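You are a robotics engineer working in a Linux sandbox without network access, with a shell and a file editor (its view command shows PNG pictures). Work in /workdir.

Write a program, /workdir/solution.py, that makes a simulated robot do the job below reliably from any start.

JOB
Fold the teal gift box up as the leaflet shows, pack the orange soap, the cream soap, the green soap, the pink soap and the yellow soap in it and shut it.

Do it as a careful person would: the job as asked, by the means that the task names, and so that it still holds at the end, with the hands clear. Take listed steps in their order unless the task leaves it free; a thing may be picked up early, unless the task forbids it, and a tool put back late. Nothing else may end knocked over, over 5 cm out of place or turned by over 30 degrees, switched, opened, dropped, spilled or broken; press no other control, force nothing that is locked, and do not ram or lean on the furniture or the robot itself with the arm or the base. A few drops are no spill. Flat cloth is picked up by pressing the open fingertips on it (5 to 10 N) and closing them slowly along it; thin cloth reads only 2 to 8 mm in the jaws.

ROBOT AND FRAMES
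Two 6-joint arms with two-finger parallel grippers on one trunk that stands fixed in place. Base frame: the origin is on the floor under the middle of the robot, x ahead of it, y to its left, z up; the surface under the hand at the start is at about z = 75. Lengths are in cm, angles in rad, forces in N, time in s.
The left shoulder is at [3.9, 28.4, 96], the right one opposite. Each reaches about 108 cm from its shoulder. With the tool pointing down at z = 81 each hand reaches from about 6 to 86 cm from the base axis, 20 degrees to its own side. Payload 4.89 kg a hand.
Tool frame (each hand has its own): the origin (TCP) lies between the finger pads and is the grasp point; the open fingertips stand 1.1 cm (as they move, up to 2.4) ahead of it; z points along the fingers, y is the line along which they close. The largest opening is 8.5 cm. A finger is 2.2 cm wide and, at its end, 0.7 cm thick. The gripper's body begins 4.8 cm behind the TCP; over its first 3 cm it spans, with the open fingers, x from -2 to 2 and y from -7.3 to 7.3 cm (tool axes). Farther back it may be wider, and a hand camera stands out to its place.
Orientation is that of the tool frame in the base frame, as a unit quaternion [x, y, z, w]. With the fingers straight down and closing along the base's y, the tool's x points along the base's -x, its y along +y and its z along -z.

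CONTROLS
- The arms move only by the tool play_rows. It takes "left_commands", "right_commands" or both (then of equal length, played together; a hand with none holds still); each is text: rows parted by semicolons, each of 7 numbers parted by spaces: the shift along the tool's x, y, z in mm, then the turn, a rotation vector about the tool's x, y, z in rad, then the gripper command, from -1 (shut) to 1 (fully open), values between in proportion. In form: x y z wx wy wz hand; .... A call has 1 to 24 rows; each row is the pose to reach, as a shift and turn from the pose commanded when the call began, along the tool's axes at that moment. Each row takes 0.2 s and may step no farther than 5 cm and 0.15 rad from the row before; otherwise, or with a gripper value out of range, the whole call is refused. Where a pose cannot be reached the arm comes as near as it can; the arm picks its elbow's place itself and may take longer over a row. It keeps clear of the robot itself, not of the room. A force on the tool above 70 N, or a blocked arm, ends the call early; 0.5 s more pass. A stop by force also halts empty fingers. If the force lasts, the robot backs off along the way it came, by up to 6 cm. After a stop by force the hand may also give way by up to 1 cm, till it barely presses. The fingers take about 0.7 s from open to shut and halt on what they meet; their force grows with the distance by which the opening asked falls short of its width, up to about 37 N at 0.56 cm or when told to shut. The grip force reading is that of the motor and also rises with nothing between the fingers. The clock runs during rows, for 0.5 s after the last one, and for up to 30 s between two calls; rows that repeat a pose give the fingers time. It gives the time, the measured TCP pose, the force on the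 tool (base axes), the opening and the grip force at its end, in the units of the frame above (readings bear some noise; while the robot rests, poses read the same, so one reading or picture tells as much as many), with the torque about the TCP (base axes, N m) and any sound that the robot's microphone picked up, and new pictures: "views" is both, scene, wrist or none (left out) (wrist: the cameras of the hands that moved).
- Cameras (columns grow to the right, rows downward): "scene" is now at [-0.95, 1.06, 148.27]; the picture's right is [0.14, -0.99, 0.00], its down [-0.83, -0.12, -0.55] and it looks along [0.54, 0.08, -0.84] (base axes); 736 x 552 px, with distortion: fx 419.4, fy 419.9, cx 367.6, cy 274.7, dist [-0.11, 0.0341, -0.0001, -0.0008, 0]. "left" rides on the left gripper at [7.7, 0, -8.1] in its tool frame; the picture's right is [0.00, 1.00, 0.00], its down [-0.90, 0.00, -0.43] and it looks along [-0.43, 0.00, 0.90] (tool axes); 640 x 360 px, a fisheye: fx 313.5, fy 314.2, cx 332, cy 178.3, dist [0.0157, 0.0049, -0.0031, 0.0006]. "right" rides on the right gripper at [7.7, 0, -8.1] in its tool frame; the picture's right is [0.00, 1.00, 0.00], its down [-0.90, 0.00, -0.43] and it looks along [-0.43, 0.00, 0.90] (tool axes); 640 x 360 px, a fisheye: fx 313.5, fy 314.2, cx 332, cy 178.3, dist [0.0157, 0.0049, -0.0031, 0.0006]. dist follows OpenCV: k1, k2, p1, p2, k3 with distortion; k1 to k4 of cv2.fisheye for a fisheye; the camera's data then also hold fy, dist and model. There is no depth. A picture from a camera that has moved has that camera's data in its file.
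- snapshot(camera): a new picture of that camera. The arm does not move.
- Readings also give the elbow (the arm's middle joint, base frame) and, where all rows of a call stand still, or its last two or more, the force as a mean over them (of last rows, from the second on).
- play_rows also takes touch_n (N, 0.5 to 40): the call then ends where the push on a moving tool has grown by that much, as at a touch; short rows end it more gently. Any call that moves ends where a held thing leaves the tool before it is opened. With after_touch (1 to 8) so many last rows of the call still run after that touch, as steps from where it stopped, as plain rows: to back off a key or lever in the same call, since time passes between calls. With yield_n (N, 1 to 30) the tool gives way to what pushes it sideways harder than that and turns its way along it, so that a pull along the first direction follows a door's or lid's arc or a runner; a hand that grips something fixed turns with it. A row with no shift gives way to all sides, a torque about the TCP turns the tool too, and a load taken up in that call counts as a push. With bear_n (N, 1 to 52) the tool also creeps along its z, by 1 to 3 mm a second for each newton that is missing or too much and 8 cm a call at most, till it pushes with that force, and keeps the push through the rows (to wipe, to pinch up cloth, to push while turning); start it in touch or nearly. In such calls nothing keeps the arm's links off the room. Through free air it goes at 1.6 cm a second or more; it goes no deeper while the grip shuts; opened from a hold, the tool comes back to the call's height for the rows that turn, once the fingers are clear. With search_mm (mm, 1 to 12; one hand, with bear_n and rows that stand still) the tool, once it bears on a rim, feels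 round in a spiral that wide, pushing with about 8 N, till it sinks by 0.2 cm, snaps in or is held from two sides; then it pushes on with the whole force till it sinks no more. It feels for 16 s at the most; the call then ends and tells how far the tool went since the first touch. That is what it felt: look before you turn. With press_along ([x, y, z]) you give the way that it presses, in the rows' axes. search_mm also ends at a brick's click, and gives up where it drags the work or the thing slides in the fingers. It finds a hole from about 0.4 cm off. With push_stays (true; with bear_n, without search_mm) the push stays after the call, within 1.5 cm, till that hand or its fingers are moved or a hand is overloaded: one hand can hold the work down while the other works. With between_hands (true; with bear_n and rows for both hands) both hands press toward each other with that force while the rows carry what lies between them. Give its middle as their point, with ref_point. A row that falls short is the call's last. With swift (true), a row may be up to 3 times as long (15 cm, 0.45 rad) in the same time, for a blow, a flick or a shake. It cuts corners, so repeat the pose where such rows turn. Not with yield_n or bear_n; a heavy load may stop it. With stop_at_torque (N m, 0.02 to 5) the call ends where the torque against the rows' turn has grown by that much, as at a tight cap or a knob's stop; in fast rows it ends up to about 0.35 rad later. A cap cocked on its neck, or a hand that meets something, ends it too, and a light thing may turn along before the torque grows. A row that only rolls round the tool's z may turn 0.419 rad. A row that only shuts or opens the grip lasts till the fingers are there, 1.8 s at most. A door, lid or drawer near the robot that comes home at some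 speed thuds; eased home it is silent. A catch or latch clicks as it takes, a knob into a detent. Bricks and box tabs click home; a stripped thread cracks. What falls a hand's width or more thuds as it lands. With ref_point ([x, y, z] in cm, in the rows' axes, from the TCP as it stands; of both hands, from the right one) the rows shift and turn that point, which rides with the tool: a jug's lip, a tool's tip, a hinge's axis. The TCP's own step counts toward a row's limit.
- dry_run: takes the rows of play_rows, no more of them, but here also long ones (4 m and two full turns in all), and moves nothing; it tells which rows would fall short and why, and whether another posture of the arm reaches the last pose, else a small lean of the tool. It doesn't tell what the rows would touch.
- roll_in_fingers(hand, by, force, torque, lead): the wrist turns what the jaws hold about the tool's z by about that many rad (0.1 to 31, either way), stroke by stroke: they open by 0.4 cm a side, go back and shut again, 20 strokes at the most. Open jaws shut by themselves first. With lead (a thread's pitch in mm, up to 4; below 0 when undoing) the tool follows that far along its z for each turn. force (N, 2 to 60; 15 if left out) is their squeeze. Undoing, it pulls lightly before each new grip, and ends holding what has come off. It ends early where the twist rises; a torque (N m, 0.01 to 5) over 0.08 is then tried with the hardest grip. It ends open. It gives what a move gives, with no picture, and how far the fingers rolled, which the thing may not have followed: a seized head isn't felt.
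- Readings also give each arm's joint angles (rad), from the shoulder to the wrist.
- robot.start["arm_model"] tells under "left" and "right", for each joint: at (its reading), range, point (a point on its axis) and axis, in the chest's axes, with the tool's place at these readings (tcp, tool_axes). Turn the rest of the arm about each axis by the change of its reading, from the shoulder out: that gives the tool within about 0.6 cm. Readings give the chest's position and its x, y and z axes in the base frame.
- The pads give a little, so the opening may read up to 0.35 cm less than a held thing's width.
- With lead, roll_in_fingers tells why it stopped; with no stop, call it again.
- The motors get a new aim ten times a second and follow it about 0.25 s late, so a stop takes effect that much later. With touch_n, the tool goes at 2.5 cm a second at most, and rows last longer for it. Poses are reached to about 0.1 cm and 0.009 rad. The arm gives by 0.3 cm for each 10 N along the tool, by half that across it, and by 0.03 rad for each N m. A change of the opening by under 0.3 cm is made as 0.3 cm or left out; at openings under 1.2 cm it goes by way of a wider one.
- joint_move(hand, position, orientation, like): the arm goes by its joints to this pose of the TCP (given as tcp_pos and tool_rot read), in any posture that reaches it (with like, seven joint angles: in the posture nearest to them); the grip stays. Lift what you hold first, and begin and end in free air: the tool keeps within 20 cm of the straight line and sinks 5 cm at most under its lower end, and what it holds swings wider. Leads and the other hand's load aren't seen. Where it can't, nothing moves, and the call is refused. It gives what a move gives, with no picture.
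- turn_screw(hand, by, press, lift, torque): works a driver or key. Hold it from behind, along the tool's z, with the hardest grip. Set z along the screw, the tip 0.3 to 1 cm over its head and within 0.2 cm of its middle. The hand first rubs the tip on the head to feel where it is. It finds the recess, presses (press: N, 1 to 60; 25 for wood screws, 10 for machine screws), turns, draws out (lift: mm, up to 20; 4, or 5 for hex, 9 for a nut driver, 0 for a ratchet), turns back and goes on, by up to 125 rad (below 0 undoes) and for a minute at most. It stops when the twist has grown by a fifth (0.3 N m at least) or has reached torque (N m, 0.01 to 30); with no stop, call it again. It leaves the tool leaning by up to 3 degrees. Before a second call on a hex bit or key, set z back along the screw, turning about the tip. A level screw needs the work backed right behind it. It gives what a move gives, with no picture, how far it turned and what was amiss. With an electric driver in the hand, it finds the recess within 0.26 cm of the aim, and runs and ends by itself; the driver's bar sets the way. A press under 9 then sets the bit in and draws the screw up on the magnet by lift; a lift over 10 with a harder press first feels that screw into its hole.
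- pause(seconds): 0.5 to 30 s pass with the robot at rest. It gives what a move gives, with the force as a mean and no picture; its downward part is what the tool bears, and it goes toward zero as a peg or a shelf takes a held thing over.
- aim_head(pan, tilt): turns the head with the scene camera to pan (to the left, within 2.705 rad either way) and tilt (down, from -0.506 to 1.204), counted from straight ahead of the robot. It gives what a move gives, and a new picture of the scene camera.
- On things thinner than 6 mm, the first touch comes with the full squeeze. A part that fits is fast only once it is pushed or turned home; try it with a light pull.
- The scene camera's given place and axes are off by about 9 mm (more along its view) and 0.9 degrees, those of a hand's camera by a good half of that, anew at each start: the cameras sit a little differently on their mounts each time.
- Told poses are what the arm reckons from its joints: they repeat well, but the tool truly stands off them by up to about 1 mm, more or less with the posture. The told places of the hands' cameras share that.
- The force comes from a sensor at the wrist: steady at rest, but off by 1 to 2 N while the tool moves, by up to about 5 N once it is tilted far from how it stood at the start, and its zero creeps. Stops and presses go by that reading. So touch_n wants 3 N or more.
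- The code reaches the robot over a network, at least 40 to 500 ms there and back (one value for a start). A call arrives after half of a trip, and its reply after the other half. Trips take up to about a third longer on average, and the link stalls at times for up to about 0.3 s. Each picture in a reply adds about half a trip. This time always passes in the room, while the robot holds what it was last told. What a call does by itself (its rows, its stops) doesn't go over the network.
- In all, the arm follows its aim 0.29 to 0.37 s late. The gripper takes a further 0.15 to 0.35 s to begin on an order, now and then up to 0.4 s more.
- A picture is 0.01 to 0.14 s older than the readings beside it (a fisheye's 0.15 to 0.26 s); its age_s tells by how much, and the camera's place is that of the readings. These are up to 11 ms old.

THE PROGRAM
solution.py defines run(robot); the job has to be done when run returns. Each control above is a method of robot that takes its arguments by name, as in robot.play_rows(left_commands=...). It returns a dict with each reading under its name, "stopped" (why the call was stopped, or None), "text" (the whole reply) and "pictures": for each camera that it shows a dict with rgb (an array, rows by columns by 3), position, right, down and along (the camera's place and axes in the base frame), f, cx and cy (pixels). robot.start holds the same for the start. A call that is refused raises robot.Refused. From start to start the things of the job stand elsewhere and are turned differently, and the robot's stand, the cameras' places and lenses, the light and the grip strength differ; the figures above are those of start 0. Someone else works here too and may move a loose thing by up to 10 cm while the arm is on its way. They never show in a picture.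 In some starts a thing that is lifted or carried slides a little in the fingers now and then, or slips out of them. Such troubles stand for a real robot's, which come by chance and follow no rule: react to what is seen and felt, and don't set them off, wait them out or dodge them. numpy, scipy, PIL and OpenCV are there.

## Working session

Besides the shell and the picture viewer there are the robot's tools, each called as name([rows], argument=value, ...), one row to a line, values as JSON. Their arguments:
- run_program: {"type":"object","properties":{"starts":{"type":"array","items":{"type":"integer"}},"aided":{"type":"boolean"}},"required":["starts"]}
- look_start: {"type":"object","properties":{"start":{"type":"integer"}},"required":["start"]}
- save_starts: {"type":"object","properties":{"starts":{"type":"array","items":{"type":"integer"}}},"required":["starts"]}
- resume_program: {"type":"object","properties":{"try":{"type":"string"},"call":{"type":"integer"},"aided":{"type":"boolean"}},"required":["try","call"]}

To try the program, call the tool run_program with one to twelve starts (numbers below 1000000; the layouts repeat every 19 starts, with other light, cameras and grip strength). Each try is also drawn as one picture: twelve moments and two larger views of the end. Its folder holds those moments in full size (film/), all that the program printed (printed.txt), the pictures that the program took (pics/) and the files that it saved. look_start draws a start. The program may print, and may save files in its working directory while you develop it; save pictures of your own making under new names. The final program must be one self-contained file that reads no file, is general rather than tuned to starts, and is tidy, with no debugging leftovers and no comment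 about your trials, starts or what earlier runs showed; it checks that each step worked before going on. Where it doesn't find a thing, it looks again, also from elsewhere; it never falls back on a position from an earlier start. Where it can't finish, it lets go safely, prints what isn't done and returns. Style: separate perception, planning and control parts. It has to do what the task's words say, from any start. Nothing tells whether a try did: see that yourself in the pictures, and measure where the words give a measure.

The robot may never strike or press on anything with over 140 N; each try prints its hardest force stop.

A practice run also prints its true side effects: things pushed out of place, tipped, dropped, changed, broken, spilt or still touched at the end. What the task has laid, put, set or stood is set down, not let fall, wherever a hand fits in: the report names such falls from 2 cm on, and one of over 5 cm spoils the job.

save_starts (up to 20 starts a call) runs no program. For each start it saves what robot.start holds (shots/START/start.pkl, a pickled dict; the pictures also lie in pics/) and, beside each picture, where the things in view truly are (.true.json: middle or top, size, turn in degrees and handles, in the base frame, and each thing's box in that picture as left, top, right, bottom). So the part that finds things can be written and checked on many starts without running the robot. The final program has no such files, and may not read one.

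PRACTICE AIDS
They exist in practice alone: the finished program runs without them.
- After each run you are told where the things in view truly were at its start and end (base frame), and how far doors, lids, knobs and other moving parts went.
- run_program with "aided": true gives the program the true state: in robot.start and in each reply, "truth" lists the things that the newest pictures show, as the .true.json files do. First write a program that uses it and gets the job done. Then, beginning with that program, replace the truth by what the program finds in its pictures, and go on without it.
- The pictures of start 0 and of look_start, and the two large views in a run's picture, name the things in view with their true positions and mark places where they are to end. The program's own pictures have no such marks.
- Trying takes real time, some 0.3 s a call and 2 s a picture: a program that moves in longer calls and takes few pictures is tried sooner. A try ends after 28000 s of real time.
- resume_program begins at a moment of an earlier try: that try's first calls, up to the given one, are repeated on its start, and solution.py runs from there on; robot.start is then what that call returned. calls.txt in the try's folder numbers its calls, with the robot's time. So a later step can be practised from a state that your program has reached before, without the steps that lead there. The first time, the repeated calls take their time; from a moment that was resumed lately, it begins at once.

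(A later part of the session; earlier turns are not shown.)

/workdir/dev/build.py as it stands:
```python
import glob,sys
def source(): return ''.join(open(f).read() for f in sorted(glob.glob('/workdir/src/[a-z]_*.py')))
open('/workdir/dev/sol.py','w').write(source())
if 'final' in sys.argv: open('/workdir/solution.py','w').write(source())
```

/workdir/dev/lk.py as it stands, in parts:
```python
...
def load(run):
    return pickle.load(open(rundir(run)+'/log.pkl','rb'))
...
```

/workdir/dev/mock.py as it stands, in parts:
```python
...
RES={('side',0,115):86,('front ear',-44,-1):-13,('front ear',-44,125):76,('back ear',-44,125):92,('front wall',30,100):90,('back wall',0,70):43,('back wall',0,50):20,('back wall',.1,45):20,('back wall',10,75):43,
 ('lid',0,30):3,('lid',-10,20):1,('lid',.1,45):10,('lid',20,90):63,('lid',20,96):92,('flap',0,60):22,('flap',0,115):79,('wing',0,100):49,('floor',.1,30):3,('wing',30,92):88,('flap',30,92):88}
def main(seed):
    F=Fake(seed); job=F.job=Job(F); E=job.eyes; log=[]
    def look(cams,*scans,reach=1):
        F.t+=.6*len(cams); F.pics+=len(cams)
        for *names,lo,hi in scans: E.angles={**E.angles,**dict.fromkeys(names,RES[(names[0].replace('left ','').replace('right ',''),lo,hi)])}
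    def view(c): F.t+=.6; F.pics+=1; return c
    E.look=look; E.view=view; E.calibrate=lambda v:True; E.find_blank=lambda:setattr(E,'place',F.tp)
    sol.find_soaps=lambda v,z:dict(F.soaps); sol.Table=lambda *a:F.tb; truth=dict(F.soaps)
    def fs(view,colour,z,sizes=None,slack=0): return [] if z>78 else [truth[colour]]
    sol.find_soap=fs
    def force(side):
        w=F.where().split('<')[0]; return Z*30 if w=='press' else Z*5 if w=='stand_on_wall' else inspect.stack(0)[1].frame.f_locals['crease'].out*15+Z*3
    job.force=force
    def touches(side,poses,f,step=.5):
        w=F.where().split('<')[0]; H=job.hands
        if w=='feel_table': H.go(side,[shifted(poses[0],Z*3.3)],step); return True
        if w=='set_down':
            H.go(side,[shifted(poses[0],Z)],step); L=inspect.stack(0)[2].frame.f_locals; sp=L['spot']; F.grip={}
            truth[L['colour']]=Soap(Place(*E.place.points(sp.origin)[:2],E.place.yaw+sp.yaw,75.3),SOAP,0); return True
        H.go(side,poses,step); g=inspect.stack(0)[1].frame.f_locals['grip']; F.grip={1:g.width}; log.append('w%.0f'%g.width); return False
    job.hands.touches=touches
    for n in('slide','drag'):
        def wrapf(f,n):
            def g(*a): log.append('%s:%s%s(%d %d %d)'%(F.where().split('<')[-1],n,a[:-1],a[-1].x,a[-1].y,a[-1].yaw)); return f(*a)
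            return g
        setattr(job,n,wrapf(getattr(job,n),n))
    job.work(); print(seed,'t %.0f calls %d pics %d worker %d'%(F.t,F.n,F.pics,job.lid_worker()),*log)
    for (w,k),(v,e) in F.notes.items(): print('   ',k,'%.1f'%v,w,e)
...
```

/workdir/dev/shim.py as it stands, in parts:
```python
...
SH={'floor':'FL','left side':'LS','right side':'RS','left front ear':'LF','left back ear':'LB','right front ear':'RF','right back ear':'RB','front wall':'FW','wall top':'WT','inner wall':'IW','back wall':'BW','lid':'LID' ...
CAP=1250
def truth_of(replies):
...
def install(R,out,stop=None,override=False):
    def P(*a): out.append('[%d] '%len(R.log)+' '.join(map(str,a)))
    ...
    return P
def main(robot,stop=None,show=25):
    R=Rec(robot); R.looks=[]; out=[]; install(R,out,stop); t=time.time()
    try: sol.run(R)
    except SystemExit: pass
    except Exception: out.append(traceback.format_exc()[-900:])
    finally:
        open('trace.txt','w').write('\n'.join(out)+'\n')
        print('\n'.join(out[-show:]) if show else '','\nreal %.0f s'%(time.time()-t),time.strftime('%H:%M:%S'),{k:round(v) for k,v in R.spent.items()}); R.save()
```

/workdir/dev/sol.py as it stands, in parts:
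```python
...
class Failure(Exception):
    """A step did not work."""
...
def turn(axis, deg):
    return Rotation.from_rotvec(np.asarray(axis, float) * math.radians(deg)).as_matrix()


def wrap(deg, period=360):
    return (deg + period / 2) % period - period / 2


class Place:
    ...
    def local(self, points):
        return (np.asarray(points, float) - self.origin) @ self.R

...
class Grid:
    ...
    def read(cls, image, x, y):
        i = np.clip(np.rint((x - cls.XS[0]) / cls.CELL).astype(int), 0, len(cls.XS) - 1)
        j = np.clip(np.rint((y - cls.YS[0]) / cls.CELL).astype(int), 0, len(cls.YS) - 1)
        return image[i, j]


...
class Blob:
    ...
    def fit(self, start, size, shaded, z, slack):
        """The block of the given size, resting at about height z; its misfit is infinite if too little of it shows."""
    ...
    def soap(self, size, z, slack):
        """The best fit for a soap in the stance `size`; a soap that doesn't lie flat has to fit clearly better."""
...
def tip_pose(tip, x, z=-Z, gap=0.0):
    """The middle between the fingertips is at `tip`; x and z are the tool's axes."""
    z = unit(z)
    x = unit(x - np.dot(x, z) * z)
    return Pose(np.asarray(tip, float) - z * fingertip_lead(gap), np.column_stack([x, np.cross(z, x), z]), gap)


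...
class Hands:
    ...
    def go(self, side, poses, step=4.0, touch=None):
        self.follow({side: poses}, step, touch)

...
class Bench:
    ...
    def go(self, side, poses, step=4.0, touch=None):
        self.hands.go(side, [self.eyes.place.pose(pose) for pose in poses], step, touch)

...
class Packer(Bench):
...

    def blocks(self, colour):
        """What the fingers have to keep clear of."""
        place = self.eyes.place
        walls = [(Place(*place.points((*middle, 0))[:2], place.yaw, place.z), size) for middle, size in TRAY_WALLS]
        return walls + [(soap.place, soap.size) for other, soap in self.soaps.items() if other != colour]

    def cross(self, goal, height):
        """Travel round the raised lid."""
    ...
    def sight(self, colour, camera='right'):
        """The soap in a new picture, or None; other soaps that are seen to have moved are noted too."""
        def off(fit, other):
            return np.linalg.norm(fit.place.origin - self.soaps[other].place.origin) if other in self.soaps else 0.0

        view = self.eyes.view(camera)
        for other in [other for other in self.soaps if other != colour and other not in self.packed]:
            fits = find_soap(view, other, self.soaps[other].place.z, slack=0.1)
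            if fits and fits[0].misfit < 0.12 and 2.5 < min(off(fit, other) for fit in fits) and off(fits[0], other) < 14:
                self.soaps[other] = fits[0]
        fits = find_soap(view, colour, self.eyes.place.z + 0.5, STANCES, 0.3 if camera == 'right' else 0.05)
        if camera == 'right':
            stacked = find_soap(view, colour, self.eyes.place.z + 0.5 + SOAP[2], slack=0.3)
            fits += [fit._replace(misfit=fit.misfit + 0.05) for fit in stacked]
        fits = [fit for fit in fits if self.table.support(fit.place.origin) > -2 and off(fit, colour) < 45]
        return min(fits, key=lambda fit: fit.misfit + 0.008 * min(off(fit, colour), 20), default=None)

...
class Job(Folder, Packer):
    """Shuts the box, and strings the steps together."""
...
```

View /tmp/a.png

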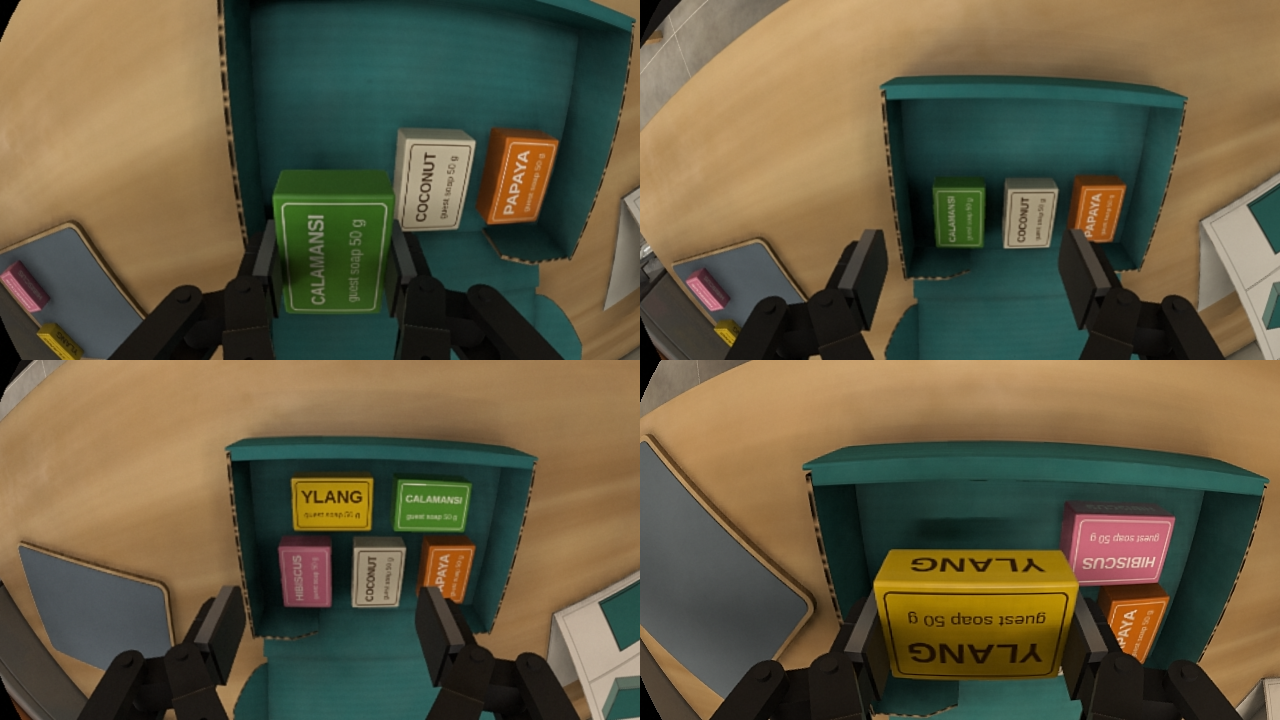

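```bash
cd /workdir; python3 - <<'E'
def sub(p,a,b):
    s=open(p).read(); assert s.count(a)==1,(p,a,s.count(a)); open(p,'w').write(s.replace(a,b))
p='src/f_job.py'
sub(p,'''            fits += [fit._replace(misfit=fit.misfit + 0.05) for fit in stacked]
''','''            fits += [fit._replace(misfit=fit.misfit + 0.03) for fit in stacked if self.over_another(fit, colour)]
''')
sub(p,'''    def blocks(self, colour):''','''    def over_another(self, soap, colour):
        return any(np.all(abs(other.place.local(soap.place.origin)[:2]) < other.size[:2] / 2 + 1.0)
                   for name, other in self.soaps.items() if name != colour)

    def blocks(self, colour):''')
p='dev/shim.py'
sub(p,'CAP=1250','CAP=1750')
sub(p,'''def main(robot''','''LAYOUTS=[(44,21,11),(53,6,-110),(54,24,-124),(37,14,-82),(47,5,-92),(52,31,-8),(48,18,-105),(49,6,-81),(41,25,-116),(38,15,-92),(52,22,-99),(44,25,-63),(54,17,-109),(42,23,-104),(38,12,-79),(45,22,-104),(35,17,-91),(40,21,-92),(39,22,-92)]
def inject(R,P):
    """Practice faults, listed per layout in faults.json."""
    import json,os
    tp=truth_of([R.start])[0]
    if not tp or not os.path.exists('/workdir/dev/faults.json'): return
    lay=min(range(19),key=lambda i:np.hypot(tp.x-LAYOUTS[i][0],tp.y-LAYOUTS[i][1])+abs(wrap(tp.yaw-LAYOUTS[i][2]))/4)
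    F=json.load(open('/workdir/dev/faults.json')).get(str(lay),{}); P('layout',lay,F)
    def once(owner,name,key,do):
        f=getattr(owner,name)
        def g(*a,**k):
            if F.pop(key,None): P('!! INJECT',key); return do()
            return f(*a,**k)
        setattr(owner,name,g)
    def fail(): raise Failure('injected')
    once(sol,'pinching_front','pinch',fail); once(sol,'drawing_down','draw',fail); once(Job,'tuck_flap','noflap',lambda:None); once(Job,'lock_front','nolock',lambda:None)
    put0=Job.put
    def put(self,colour,grip,spot):
        at=F.pop(colour,None)
        if not at: return put0(self,colour,grip,spot)
        P('!! INJECT drop',colour,at)
        pose=tip_pose((at[0],at[1],self.CARRY+grip.depth),turn(Z,at[2])@-V,gap=grip.width)._replace(gap=grip.width-0.4)
        self.cross(self.eyes.place.pose(pose),self.CARRY); self.go(1,[pose._replace(gap=grip.width+0.8)]*4)
        raise Failure('injected drop')
    Job.put=put
def main(robot''')
sub(p,"install(R,out,stop); t=time.time()","inject(R,install(R,out,stop)); t=time.time()")
import json
json.dump({'4':{'pinch':1,'green':[10.2,-2,0]},'7':{'draw':1,'noflap':1},
 '0':{'cream':[11.2,-2,0]},'1':{'cream':[-6,3,20]},'3':{'green':[-2.0,0.2,0]},'5':{'orange':[9.6,0,10]},'6':{'noflap':1},
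 '11':{'pink':[4,-7.0,0]},'12':{'yellow':[12.0,1,25]},'14':{},'17':{'yellow':[7.5,0.5,0]},'18':{}},open('dev/faults.json','w'))
E
cd dev; python3 build.py; cat /workdir/solution.py; ls resume.json; sed -i "s/('lid',20,90):63/('lid',55,72):63,('lid',.1,55):10/" mock.py; sed -i "s/def fs(view,colour,z,sizes=None,slack=0): return \[\] if z>78/def fs(view,colour,z,sizes=None,slack=0): return [] if z>77/; s/    job.force=force/    job.force=force; job.soaps_showing=lambda:set(SOAP_COLOURS) if 'pack_soaps' in F.where() else set()/; s/    RES={/RES={('front wall',0,100):90,/" mock.py; for l in 4 0; do python3 mock.py $l & done; wait; python3 - <<'E'
import pickle,sys
sys.path.insert(0,'/workdir/dev'); import shim,glob
from sol import *
for f in sorted(glob.glob('/workdir/runs/057*/log.pkl'))[:12]:
    d=pickle.load(open(f,'rb')); tp=shim.truth_of([d['start']])[0]
    print(f.split('/')[3],int(f.split('start')[1].split('/')[0])%19,tp and min(range(19),key=lambda i:np.hypot(tp.x-shim.LAYOUTS[i][0],tp.y-shim.LAYOUTS[i][1])+abs(wrap(tp.yaw-shim.LAYOUTS[i][2]))/4))
E
```

```text
import sys; sys.path.insert(0,'/workdir/dev')
import shim
def run(robot): shim.main(robot,show=0)
The box is folded, packed and shut.
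4 t 845 calls 310 pics 71 worker 1 fold_sides:slide(-1,)(43 9 -90) roll_front:slide(1,)(52 7 -90) raise_back:slide(1,)(39 6 -95) fold_wings:slide(1,)(39 0 -85) pack_soaps:slide(1,)(45 4 -90) w4 w4 w4 w6 w6
    things right -4.4 travel<park<survey 
    card right -0.1 travel<raise_back lid row 5/15
    card right 0.0 travel<check_lid<shut lid row 2/5
The box is folded, packed and shut.
0 t 884 calls 325 pics 73 worker 1 fold_sides:slide(-1,)(43 19 -100) roll_front:slide(1,)(51 13 -90) raise_back:slide(1,)(34 13 -95) fold_wings:slide(1,)(36 18 -90) fold_flap:slide(1,)(34 13 -95) pack_soaps:slide(1,)(45 21 -105) w4 w4 w6 w4 w6
    card right -0.1 travel<raise_back lid row 5/15
    card right 0.0 travel<check_lid<shut lid row 2/5
057_start19 0 0
057_start21 2 2
057_start25 6 6
057_start27 8 8
057_start28 9 9
057_start29 10 10
057_start30 11 11
057_start32 13 13
057_start34 15 15
057_start35 16 16
057_start36 17 17
057_start37 18 18ls: cannot access 'resume.json': No such file or directory
```

run_program(starts=[19,20,22,23,24,25,26,30,31,33,36,37], aided=true)

```text
start 19: the program ran to its end; ended at 1080 s after 427 calls; force stops 0; side effects: none; picture: runs/058_start19/film.png
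truly, at the start (base frame, cm): teal gift box middle [44.2, 20.7, 75.1], turned 11.0 degrees; orange soap middle [43.0, -23.6, 76.8], turned -16.0 degrees; teal gift box inside top [44.1, 20.9, 75.3], turned 11.0 degrees; cream soap middle [53.8, -23.0, 76.8], turned -23.0 degrees; green soap middle [45.6, -16.0, 76.8], turned -21.0 degrees; pink soap middle [56.4, -15.5, 76.8], turned -14.0 degrees; yellow soap middle [48.2, -8.4, 76.8], turned -18.0 degrees; teal gift box right front ear middle [59.0, 12.6, 75.1], turned to -0.0 degrees (shut 90.0, open 0.0); teal gift box right side middle [57.0, 23.2, 75.1], turned to 0.0 degrees (shut 90.0, open 0.0); teal gift box front wall middle [46.2, 10.3, 75.1], turned to -0.0 degrees (shut 90.0, open 0.0); teal gift box wall top middle [46.7, 7.6, 75.1], turned to -0.0 degrees (shut 90.0, open 0.0); teal gift box inner wall middle [47.2, 5.0, 75.1], turned to -0.0 degrees (shut 90.0, open 0.0); clothes peg jaw middle [62.2, -52.8, 86.0], turned to -0.0 degrees (shut 0.0, open 18.0); clothes peg middle [59.4, -52.9, 86.0], turned -91.0 degrees; clothes peg middle [63.2, -52.7, 86.0], turned -89.0 degrees; clothes peg jaw middle [58.3, -52.9, 86.0], turned to -0.0 degrees (shut 0.0, open 18.0)
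truly, at the end (base frame, cm): teal gift box inside top [44.4, 21.1, 75.3], turned -105.0 degrees; teal gift box right lid wing middle [41.9, 11.2, 77.8], turned to 87.8 degrees (shut 90.0, open 0.0); teal gift box right side middle [41.5, 10.8, 77.6], turned to 89.5 degrees (shut 90.0, open 0.0); teal gift box left side middle [46.9, 31.5, 77.6], turned to 89.5 degrees (shut 90.0, open 0.0); teal gift box left lid wing middle [47.1, 31.0, 77.8], turned to 87.8 degrees (shut 90.0, open 0.0); teal gift box wall top middle [36.6, 23.2, 80.0], turned to 90.4 degrees (shut 90.0, open 0.0); teal gift box lid middle [44.7, 21.0, 79.6], turned to 92.4 degrees (shut 90.0, open 0.0); teal gift box front wall middle [36.3, 23.2, 77.6], turned to 89.4 degrees (shut 90.0, open 0.0); teal gift box lid flap middle [37.3, 23.0, 77.3], turned to 87.8 degrees (shut 90.0, open 0.0); teal gift box back wall middle [52.1, 19.1, 77.6], turned to 90.1 degrees (shut 90.0, open 0.0); soap board middle [50.3, -17.6, 75.4], turned -19.0 degrees; gift box leaflet middle [76.9, 52.6, 88.3], turned -79.0 degrees
truly, parts that move: teal gift box right front ear turns from 90 (shut) to 0 (open) degrees: -0 at the start, -27.9 to 149.4 on the way, 89.6 at the end; teal gift box right side turns from 90 (shut) to 0 (open) degrees: 0 at the start, 0 to 146.5 on the way, 89.5 at the end; teal gift box front wall turns from 90 (shut) to 0 (open) degrees: -0 at the start, -0.1 to 90.5 on the way, 89.4 at the end; teal gift box wall top turns from 90 (shut) to 0 (open) degrees: -0 at the start, -0 to 97.3 on the way, 90.4 at the end; teal gift box inner wall turns from 90 (shut) to 0 (open) degrees: -0 at the start, -0 to 107 on the way, 88.8 at the end; clothes peg jaw turns from 0 (shut) to 18 (open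) degrees: -0 at the start, -0 to -0 on the way, -0 at the end; clothes peg jaw turns from 0 (shut) to 18 (open) degrees: -0 at the start, -0 to -0 on the way, -0 at the end; clothes peg jaw turns from 0 (shut) to 18 (open) degrees: -0 at the start, -0 to -0 on the way, -0 at the end
 
real 4611 s 00:08:14 {'play_rows': 3643, 'aim_head': 9, 'snapshot': 359, 'pause': 485}

start 20: the program ran to its end; ended at 1001 s after 366 calls; force stops 0; side effects: cream soap was let fall 4 cm into its place; picture: runs/058_start20/film.png
truly, at the start (base frame, cm): teal gift box middle [53.2, 6.0, 75.1], turned -110.0 degrees; orange soap middle [53.0, -18.6, 76.8], turned -99.0 degrees; teal gift box inside top [53.4, 6.0, 75.3], turned -110.0 degrees; cream soap middle [54.8, -29.2, 76.8], turned -106.0 degrees; green soap middle [60.8, -20.3, 76.8], turned -104.0 degrees; pink soap middle [62.6, -30.9, 76.8], turned -97.0 degrees; yellow soap middle [68.6, -22.0, 76.8], turned -101.0 degrees; clothes peg jaw middle [55.0, -52.9, 86.0], turned to -0.0 degrees (shut 0.0, open 18.0); clothes peg middle [56.1, -52.9, 86.0], turned -89.0 degrees; clothes peg jaw middle [58.9, -52.9, 86.0], turned to -0.0 degrees (shut 0.0, open 18.0); clothes peg middle [59.9, -52.9, 86.0], turned -92.0 degrees; teal gift box left back ear middle [67.6, 14.8, 75.1], turned to 0.0 degrees (shut 90.0, open 0.0); teal gift box left side middle [57.7, 18.3, 75.1], turned to 0.0 degrees (shut 90.0, open 0.0); clothes peg jaw middle [63.3, -52.9, 86.0], turned to -0.0 degrees (shut 0.0, open 18.0); teal gift box back wall middle [63.2, 2.5, 75.1], turned to -0.0 degrees (shut 90.0, open 0.0); clothes peg middle [64.4, -52.9, 86.0], turned -91.0 degrees
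truly, at the end (base frame, cm): teal gift box middle [46.4, 12.2, 75.1], turned -100.0 degrees; orange soap middle [50.6, 17.5, 76.4], turned 170.0 degrees; teal gift box inside top [46.6, 12.1, 75.3], turned -100.0 degrees; cream soap middle [50.2, 17.7, 78.6], turned -79.0 degrees; green soap middle [60.8, -20.3, 76.8], turned -104.0 degrees; pink soap middle [62.6, -30.9, 76.8], turned -97.0 degrees; yellow soap middle [68.6, -22.0, 76.8], turned -101.0 degrees; clothes peg jaw middle [55.0, -52.9, 86.0], turned to -0.0 degrees (shut 0.0, open 18.0); clothes peg middle [56.1, -52.9, 86.0], turned -89.0 degrees; clothes peg jaw middle [58.9, -52.9, 86.0], turned to -0.0 degrees (shut 0.0, open 18.0); clothes peg middle [59.9, -52.9, 86.0], turned -92.0 degrees; clothes peg jaw middle [53.8, -61.9, 86.0], turned to -0.0 degrees (shut 0.0, open 18.0); clothes peg middle [54.9, -61.8, 86.0], turned -85.0 degrees; clothes peg jaw middle [63.3, -52.9, 86.0], turned to -0.0 degrees (shut 0.0, open 18.0); clothes peg jaw middle [58.2, -61.5, 86.0], turned to -0.0 degrees (shut 0.0, open 18.0); clothes peg middle [64.4, -52.9, 86.0], turned -91.0 degrees
truly, parts that move: clothes peg jaw turns from 0 (shut) to 18 (open) degrees: -0 at the start, -0 to -0 on the way, -0 at the end; clothes peg jaw turns from 0 (shut) to 18 (open) degrees: -0 at the start, -0 to -0 on the way, -0 at the end; teal gift box left back ear turns from 90 (shut) to 0 (open) degrees: 0 at the start, -27.9 to 154.3 on the way, 91.8 at the end; teal gift box left side turns from 90 (shut) to 0 (open) degrees: 0 at the start, 0 to 146.7 on the way, 89 at the end; clothes peg jaw turns from 0 (shut) to 18 (open) degrees: -0 at the start, -0 to -0 on the way, -0 at the end; teal gift box back wall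 turns from 90 (shut) to 0 (open) degrees: -0 at the start, -0.7 to 81.6 on the way, 39 at the end; teal gift box front wall turns from 90 (shut) to 0 (open) degrees: -0 at the start, -0.1 to 91.2 on the way, 89.4 at the end; teal gift box wall top turns from 90 (shut) to 0 (open) degrees: -0 at the start, -0 to 85.3 on the way, 84.8 at the end
 
real 3914 s 23:56:38 {'play_rows': 3094, 'aim_head': 9, 'snapshot': 360, 'pause': 346}

start 22: the program ran to its end; ended at 1050 s after 455 calls; force stops 0; side effects: none; picture: runs/058_start22/film.png
truly, at the start (base frame, cm): teal gift box middle [36.9, 13.6, 75.1], turned -82.0 degrees; orange soap middle [40.9, -17.4, 76.8], turned -54.0 degrees; teal gift box inside top [37.1, 13.7, 75.3], turned -82.0 degrees; cream soap middle [49.8, -23.6, 76.8], turned -61.0 degrees; green soap middle [47.6, -13.0, 76.8], turned -59.0 degrees; pink soap middle [56.5, -19.2, 76.8], turned -52.0 degrees; yellow soap middle [54.3, -8.6, 76.8], turned -56.0 degrees; clothes peg jaw middle [53.3, -42.9, 86.0], turned to -0.0 degrees (shut 0.0, open 18.0); clothes peg middle [54.4, -42.9, 86.0], turned -91.0 degrees; clothes peg middle [49.9, -42.9, 86.0], turned -92.0 degrees; clothes peg jaw middle [57.2, -42.8, 86.0], turned to -0.0 degrees (shut 0.0, open 18.0); clothes peg jaw middle [48.9, -42.9, 86.0], turned to -0.0 degrees (shut 0.0, open 18.0); clothes peg middle [58.2, -42.8, 86.0], turned -89.0 degrees; clothes peg middle [46.1, -42.9, 86.0], turned -89.0 degrees; clothes peg jaw middle [45.0, -42.9, 86.0], turned to -0.0 degrees (shut 0.0, open 18.0); teal gift box lid middle [57.4, 16.3, 75.1], turned to 0.0 degrees (shut 90.0, open 0.0)
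truly, at the end (base frame, cm): teal gift box inside top [43.3, 16.6, 75.3], turned -96.0 degrees; teal gift box right lid wing middle [42.3, 6.4, 77.8], turned to 87.8 degrees (shut 90.0, open 0.0); teal gift box right side middle [42.0, 6.0, 77.6], turned to 89.4 degrees (shut 90.0, open 0.0); teal gift box left side middle [44.2, 27.2, 77.6], turned to 89.5 degrees (shut 90.0, open 0.0); teal gift box left lid wing middle [44.4, 26.8, 77.8], turned to 87.8 degrees (shut 90.0, open 0.0); teal gift box wall top middle [35.3, 17.4, 80.0], turned to 88.6 degrees (shut 90.0, open 0.0); teal gift box lid middle [43.6, 16.5, 79.6], turned to 92.2 degrees (shut 90.0, open 0.0); teal gift box front wall middle [34.9, 17.4, 77.6], turned to 89.4 degrees (shut 90.0, open 0.0); teal gift box lid flap middle [36.0, 17.3, 77.3], turned to 88.1 degrees (shut 90.0, open 0.0); teal gift box back wall middle [51.2, 15.7, 77.6], turned to 90.3 degrees (shut 90.0, open 0.0); soap board middle [50.4, -17.2, 75.4], turned -57.0 degrees; gift box leaflet middle [68.0, 57.7, 88.3], turned -100.0 degrees
truly, parts that move: clothes peg jaw turns from 0 (shut) to 18 (open) degrees: -0 at the start, -0 to -0 on the way, -0 at the end; clothes peg jaw turns from 0 (shut) to 18 (open) degrees: -0 at the start, -0 to -0 on the way, -0 at the end; clothes peg jaw turns from 0 (shut) to 18 (open) degrees: -0 at the start, -0 to -0 on the way, -0 at the end; clothes peg jaw turns from 0 (shut) to 18 (open) degrees: -0 at the start, -0 to -0 on the way, -0 at the end; teal gift box lid turns from 90 (shut) to 0 (open) degrees: 0 at the start, -2.9 to 92.2 on the way, 92.2 at the end; teal gift box back wall turns from 90 (shut) to 0 (open) degrees: -0 at the start, -0.4 to 90.5 on the way, 90.3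 at the end; clothes peg jaw turns from 0 (shut) to 18 (open) degrees: -0 at the start, -0 to -0 on the way, -0 at the end; clothes peg jaw turns from 0 (shut) to 18 (open) degrees: -0 at the start, -0 to -0 on the way, -0 at the end
 
real 4406 s 00:06:02 {'play_rows': 3484, 'aim_head': 4, 'snapshot': 318, 'pause': 469}

start 23: the program ran to its end; ended at 1297 s after 557 calls; force stops 1, the hardest at 70 N; side effects: green soap was let fall 4 cm into its place; picture: runs/058_start23/film.png
truly, at the start (base frame, cm): teal gift box middle [47.3, 5.0, 75.1], turned -92.0 degrees; orange soap middle [43.2, -36.1, 76.8], turned 4.0 degrees; teal gift box inside top [47.4, 4.9, 75.3], turned -92.0 degrees; cream soap middle [53.1, -32.0, 76.8], turned -3.0 degrees; green soap middle [43.1, -28.1, 76.8], turned -1.0 degrees; pink soap middle [53.0, -24.0, 76.8], turned 6.0 degrees; yellow soap middle [43.0, -20.1, 76.8], turned 2.0 degrees; clothes peg jaw middle [55.0, -57.9, 86.0], turned to -0.0 degrees (shut 0.0, open 18.0); clothes peg middle [56.1, -57.9, 86.0], turned -89.0 degrees; clothes peg jaw middle [58.9, -57.9, 86.0], turned to -0.0 degrees (shut 0.0, open 18.0); clothes peg middle [59.9, -57.9, 86.0], turned -92.0 degrees; clothes peg jaw middle [63.3, -57.9, 86.0], turned to -0.0 degrees (shut 0.0, open 18.0); clothes peg middle [64.4, -57.9, 86.0], turned -91.0 degrees; clothes peg jaw middle [67.2, -57.8, 86.0], turned to -0.0 degrees (shut 0.0, open 18.0); clothes peg middle [68.2, -57.7, 86.0], turned -89.0 degrees; clothes peg jaw middle [58.2, -66.5, 86.0], turned to -0.0 degrees (shut 0.0, open 18.0)
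truly, at the end (base frame, cm): teal gift box middle [45.0, 3.0, 75.1], turned -90.0 degrees; orange soap middle [47.8, 9.1, 76.4], turned 1.0 degrees; teal gift box inside top [45.2, 3.0, 75.3], turned -90.0 degrees; cream soap middle [48.2, 3.1, 76.4], turned 0.0 degrees; green soap middle [43.0, -3.9, 78.3], turned 0.0 degrees; pink soap middle [53.0, -24.0, 76.8], turned 6.0 degrees; yellow soap middle [43.0, -20.1, 76.8], turned 2.0 degrees; teal gift box wall top middle [37.1, 2.9, 80.0], turned to 81.8 degrees (shut 90.0, open 0.0); teal gift box right side middle [45.0, -7.7, 77.6], turned to 90.1 degrees (shut 90.0, open 0.0); teal gift box inner wall middle [37.5, 2.9, 77.7], turned to 97.3 degrees (shut 90.0, open 0.0); teal gift box right lid wing middle [61.6, -8.4, 84.8], turned to 48.3 degrees (shut 90.0, open 0.0); teal gift box lid flap middle [66.4, 3.1, 90.6], turned to 84.5 degrees (shut 90.0, open 0.0); teal gift box front wall middle [36.8, 2.9, 77.6], turned to 89.5 degrees (shut 90.0, open 0.0); teal gift box right back ear middle [52.9, -4.9, 77.5], turned to 90.0 degrees (shut 90.0, open 0.0); teal gift box lid middle [62.3, 3.0, 83.6], turned to 6.3 degrees (shut 90.0, open 0.0); teal gift box back wall middle [55.0, 3.0, 76.7], turned to 39.1 degrees (shut 90.0, open 0.0)
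truly, parts that move: clothes peg jaw turns from 0 (shut) to 18 (open) degrees: -0 at the start, -0 to -0 on the way, -0 at the end; clothes peg jaw turns from 0 (shut) to 18 (open) degrees: -0 at the start, -0 to -0 on the way, -0 at the end; clothes peg jaw turns from 0 (shut) to 18 (open) degrees: -0 at the start, -0 to -0 on the way, -0 at the end; clothes peg jaw turns from 0 (shut) to 18 (open) degrees: -0 at the start, -0 to -0 on the way, -0 at the end; clothes peg jaw turns from 0 (shut) to 18 (open) degrees: -0 at the start, -0 to -0 on the way, -0 at the end; clothes peg jaw turns from 0 (shut) to 18 (open) degrees: -0 at the start, -0 to -0 on the way, -0 at the end; teal gift box back wall turns from 90 (shut) to 0 (open) degrees: -0 at the start, -0.6 to 81.7 on the way, 39.1 at the end; teal gift box left side turns from 90 (shut) to 0 (open) degrees: 0 at the start, 0 to 146.6 on the way, 89 at the end
 
real 5269 s 00:19:13 {'play_rows': 4249, 'aim_head': 11, 'snapshot': 504, 'pause': 367}

start 24: the program ran to its end; ended at 1006 s after 436 calls; force stops 0; side effects: none; picture: runs/058_start24/film.png
truly, at the start (base frame, cm): teal gift box middle [51.7, 30.5, 75.1], turned -8.0 degrees; orange soap middle [62.4, -10.7, 76.8], turned 180.0 degrees; teal gift box inside top [51.8, 30.7, 75.3], turned -8.0 degrees; cream soap middle [52.2, -14.1, 76.8], turned 173.0 degrees; green soap middle [62.0, -18.7, 76.8], turned 175.0 degrees; pink soap middle [51.8, -22.1, 76.8], turned -178.0 degrees; yellow soap middle [61.5, -26.6, 76.8], turned 178.0 degrees; clothes peg jaw middle [63.3, -47.9, 86.0], turned to -0.0 degrees (shut 0.0, open 18.0); clothes peg middle [64.4, -47.9, 86.0], turned -91.0 degrees; clothes peg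 middle [59.9, -47.9, 86.0], turned -92.0 degrees; clothes peg jaw middle [58.9, -47.9, 86.0], turned to -0.0 degrees (shut 0.0, open 18.0); clothes peg jaw middle [67.2, -47.8, 86.0], turned to -0.0 degrees (shut 0.0, open 18.0); clothes peg middle [68.2, -47.7, 86.0], turned -89.0 degrees; clothes peg middle [56.1, -47.9, 86.0], turned -89.0 degrees; clothes peg jaw middle [55.0, -47.9, 86.0], turned to -0.0 degrees (shut 0.0, open 18.0); soap board middle [57.0, -18.4, 75.4], turned 177.0 degrees
truly, at the end (base frame, cm): teal gift box inside top [47.7, 22.6, 75.3], turned -110.0 degrees; teal gift box right lid wing middle [44.2, 12.9, 77.8], turned to 87.8 degrees (shut 90.0, open 0.0); teal gift box right side middle [43.8, 12.6, 77.6], turned to 89.5 degrees (shut 90.0, open 0.0); teal gift box left side middle [51.3, 32.6, 77.6], turned to 89.5 degrees (shut 90.0, open 0.0); teal gift box left lid wing middle [51.3, 32.2, 77.8], turned to 87.8 degrees (shut 90.0, open 0.0); teal gift box wall top middle [40.2, 25.4, 80.0], turned to 85.3 degrees (shut 90.0, open 0.0); teal gift box lid middle [48.0, 22.5, 79.6], turned to 92.1 degrees (shut 90.0, open 0.0); teal gift box inner wall middle [40.5, 25.2, 77.7], turned to 93.9 degrees (shut 90.0, open 0.0); teal gift box front wall middle [39.9, 25.5, 77.6], turned to 89.4 degrees (shut 90.0, open 0.0); teal gift box lid flap middle [40.8, 25.1, 77.3], turned to 88.2 degrees (shut 90.0, open 0.0); teal gift box back wall middle [55.2, 19.8, 77.6], turned to 90.4 degrees (shut 90.0, open 0.0); soap board middle [57.0, -18.4, 75.4], turned 177.0 degrees; gift box leaflet middle [81.6, 48.5, 88.3], turned -78.0 degrees
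truly, parts that move: clothes peg jaw turns from 0 (shut) to 18 (open) degrees: -0 at the start, -0 to -0 on the way, -0 at the end; clothes peg jaw turns from 0 (shut) to 18 (open) degrees: -0 at the start, -0 to -0 on the way, -0 at the end; clothes peg jaw turns from 0 (shut) to 18 (open) degrees: -0 at the start, -0 to -0 on the way, -0 at the end; clothes peg jaw turns from 0 (shut) to 18 (open) degrees: -0 at the start, -0 to -0 on the way, -0 at the end; clothes peg jaw turns from 0 (shut) to 18 (open) degrees: -0 at the start, -0 to -0 on the way, -0 at the end; clothes peg jaw turns from 0 (shut) to 18 (open) degrees: -0 at the start, -0 to -0 on the way, -0 at the end; teal gift box back wall turns from 90 (shut) to 0 (open) degrees: -0 at the start, -0.5 to 90.6 on the way, 90.4 at the end; teal gift box left side turns from 90 (shut) to 0 (open) degrees: 0 at the start, 0 to 145.5 on the way, 89.5 at the end
 
real 4011 s 23:59:32 {'play_rows': 3172, 'aim_head': 5, 'snapshot': 321, 'pause': 403}

start 25: the program ran to its end; ended at 972 s after 416 calls; force stops 0; side effects: none; picture: runs/058_start25/film.png
truly, at the start (base frame, cm): teal gift box middle [47.8, 18.1, 75.1], turned -105.0 degrees; orange soap middle [37.9, -8.5, 76.8], turned -112.0 degrees; teal gift box inside top [47.9, 18.1, 75.3], turned -105.0 degrees; cream soap middle [37.4, -19.3, 76.8], turned -119.0 degrees; green soap middle [45.1, -11.8, 76.8], turned -117.0 degrees; pink soap middle [44.6, -22.6, 76.8], turned -110.0 degrees; yellow soap middle [52.4, -15.1, 76.8], turned -114.0 degrees; clothes peg middle [63.2, -42.7, 86.0], turned -89.0 degrees; clothes peg jaw middle [62.2, -42.8, 86.0], turned to -0.0 degrees (shut 0.0, open 18.0); clothes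 peg middle [59.4, -42.9, 86.0], turned -91.0 degrees; clothes peg jaw middle [58.3, -42.9, 86.0], turned to -0.0 degrees (shut 0.0, open 18.0); clothes peg middle [54.9, -42.9, 86.0], turned -92.0 degrees; clothes peg jaw middle [53.9, -42.9, 86.0], turned to -0.0 degrees (shut 0.0, open 18.0); clothes peg middle [64.4, -51.7, 86.0], turned -98.0 degrees; clothes peg jaw middle [63.3, -51.6, 86.0], turned to -0.0 degrees (shut 0.0, open 18.0); clothes peg middle [51.1, -42.9, 86.0], turned -89.0 degrees
truly, at the end (base frame, cm): teal gift box middle [40.8, 15.0, 75.1], turned -94.0 degrees; teal gift box right lid wing middle [40.3, 4.7, 78.7], turned to 87.7 degrees (shut 90.0, open 0.0); teal gift box right side middle [40.1, 4.3, 77.6], turned to 89.6 degrees (shut 90.0, open 0.0); teal gift box wall top middle [33.0, 15.5, 80.0], turned to 82.8 degrees (shut 90.0, open 0.0); teal gift box lid flap middle [32.2, 15.6, 79.9], turned to 40.3 degrees (shut 90.0, open 0.0); teal gift box left lid wing middle [41.7, 25.2, 78.7], turned to 87.5 degrees (shut 90.0, open 0.0); teal gift box lid middle [41.4, 14.9, 80.5], turned to 86.5 degrees (shut 90.0, open 0.0); teal gift box left side middle [41.6, 25.7, 77.6], turned to 89.0 degrees (shut 90.0, open 0.0); teal gift box front wall middle [32.7, 15.5, 77.6], turned to 89.4 degrees (shut 90.0, open 0.0); teal gift box back wall middle [49.0, 14.4, 77.6], turned to 89.2 degrees (shut 90.0, open 0.0); soap board middle [43.1, -16.4, 75.4], turned -115.0 degrees
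truly, parts that move: clothes peg jaw turns from 0 (shut) to 18 (open) degrees: -0 at the start, -0 to -0 on the way, -0 at the end; clothes peg jaw turns from 0 (shut) to 18 (open) degrees: -0 at the start, -0 to -0 on the way, -0 at the end; clothes peg jaw turns from 0 (shut) to 18 (open) degrees: -0 at the start, -0 to -0 on the way, -0 at the end; clothes peg jaw turns from 0 (shut) to 18 (open) degrees: -0 at the start, -0 to -0 on the way, -0 at the end; clothes peg jaw turns from 0 (shut) to 18 (open) degrees: -0 at the start, -0 to -0 on the way, -0 at the end; clothes peg jaw turns from 0 (shut) to 18 (open) degrees: -0 at the start, -0 to -0 on the way, -0 at the end; clothes peg jaw turns from 0 (shut) to 18 (open) degrees: -0 at the start, -0 to -0 on the way, -0 at the end; teal gift box back wall turns from 90 (shut) to 0 (open) degrees: -0 at the start, -0.4 to 90.6 on the way, 89.2 at the end
 
real 3990 s 23:59:03 {'play_rows': 3102, 'aim_head': 5, 'snapshot': 306, 'pause': 461}

start 26: the program ran to its end; ended at 1210 s after 477 calls; force stops 1, the hardest at 70 N; side effects: none; picture: runs/058_start26/film.png
truly, at the start (base frame, cm): teal gift box middle [48.8, 6.1, 75.1], turned -81.0 degrees; orange soap middle [43.3, -37.9, 76.8], turned -21.0 degrees; teal gift box inside top [48.9, 6.1, 75.3], turned -81.0 degrees; cream soap middle [54.0, -38.2, 76.8], turned -28.0 degrees; green soap middle [46.5, -30.5, 76.8], turned -26.0 degrees; pink soap middle [57.2, -30.9, 76.8], turned -19.0 degrees; yellow soap middle [49.6, -23.2, 76.8], turned -23.0 degrees; clothes peg middle [54.4, -57.9, 86.0], turned -91.0 degrees; clothes peg jaw middle [53.3, -57.9, 86.0], turned to -0.0 degrees (shut 0.0, open 18.0);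 clothes peg jaw middle [57.2, -57.8, 86.0], turned to -0.0 degrees (shut 0.0, open 18.0); clothes peg middle [58.2, -57.8, 86.0], turned -89.0 degrees; clothes peg middle [49.9, -57.9, 86.0], turned -92.0 degrees; clothes peg jaw middle [48.9, -57.9, 86.0], turned to -0.0 degrees (shut 0.0, open 18.0); clothes peg middle [46.1, -57.9, 86.0], turned -89.0 degrees; clothes peg jaw middle [45.0, -57.9, 86.0], turned to -0.0 degrees (shut 0.0, open 18.0); clothes peg jaw middle [58.3, -66.6, 86.0], turned to -0.0 degrees (shut 0.0, open 18.0)
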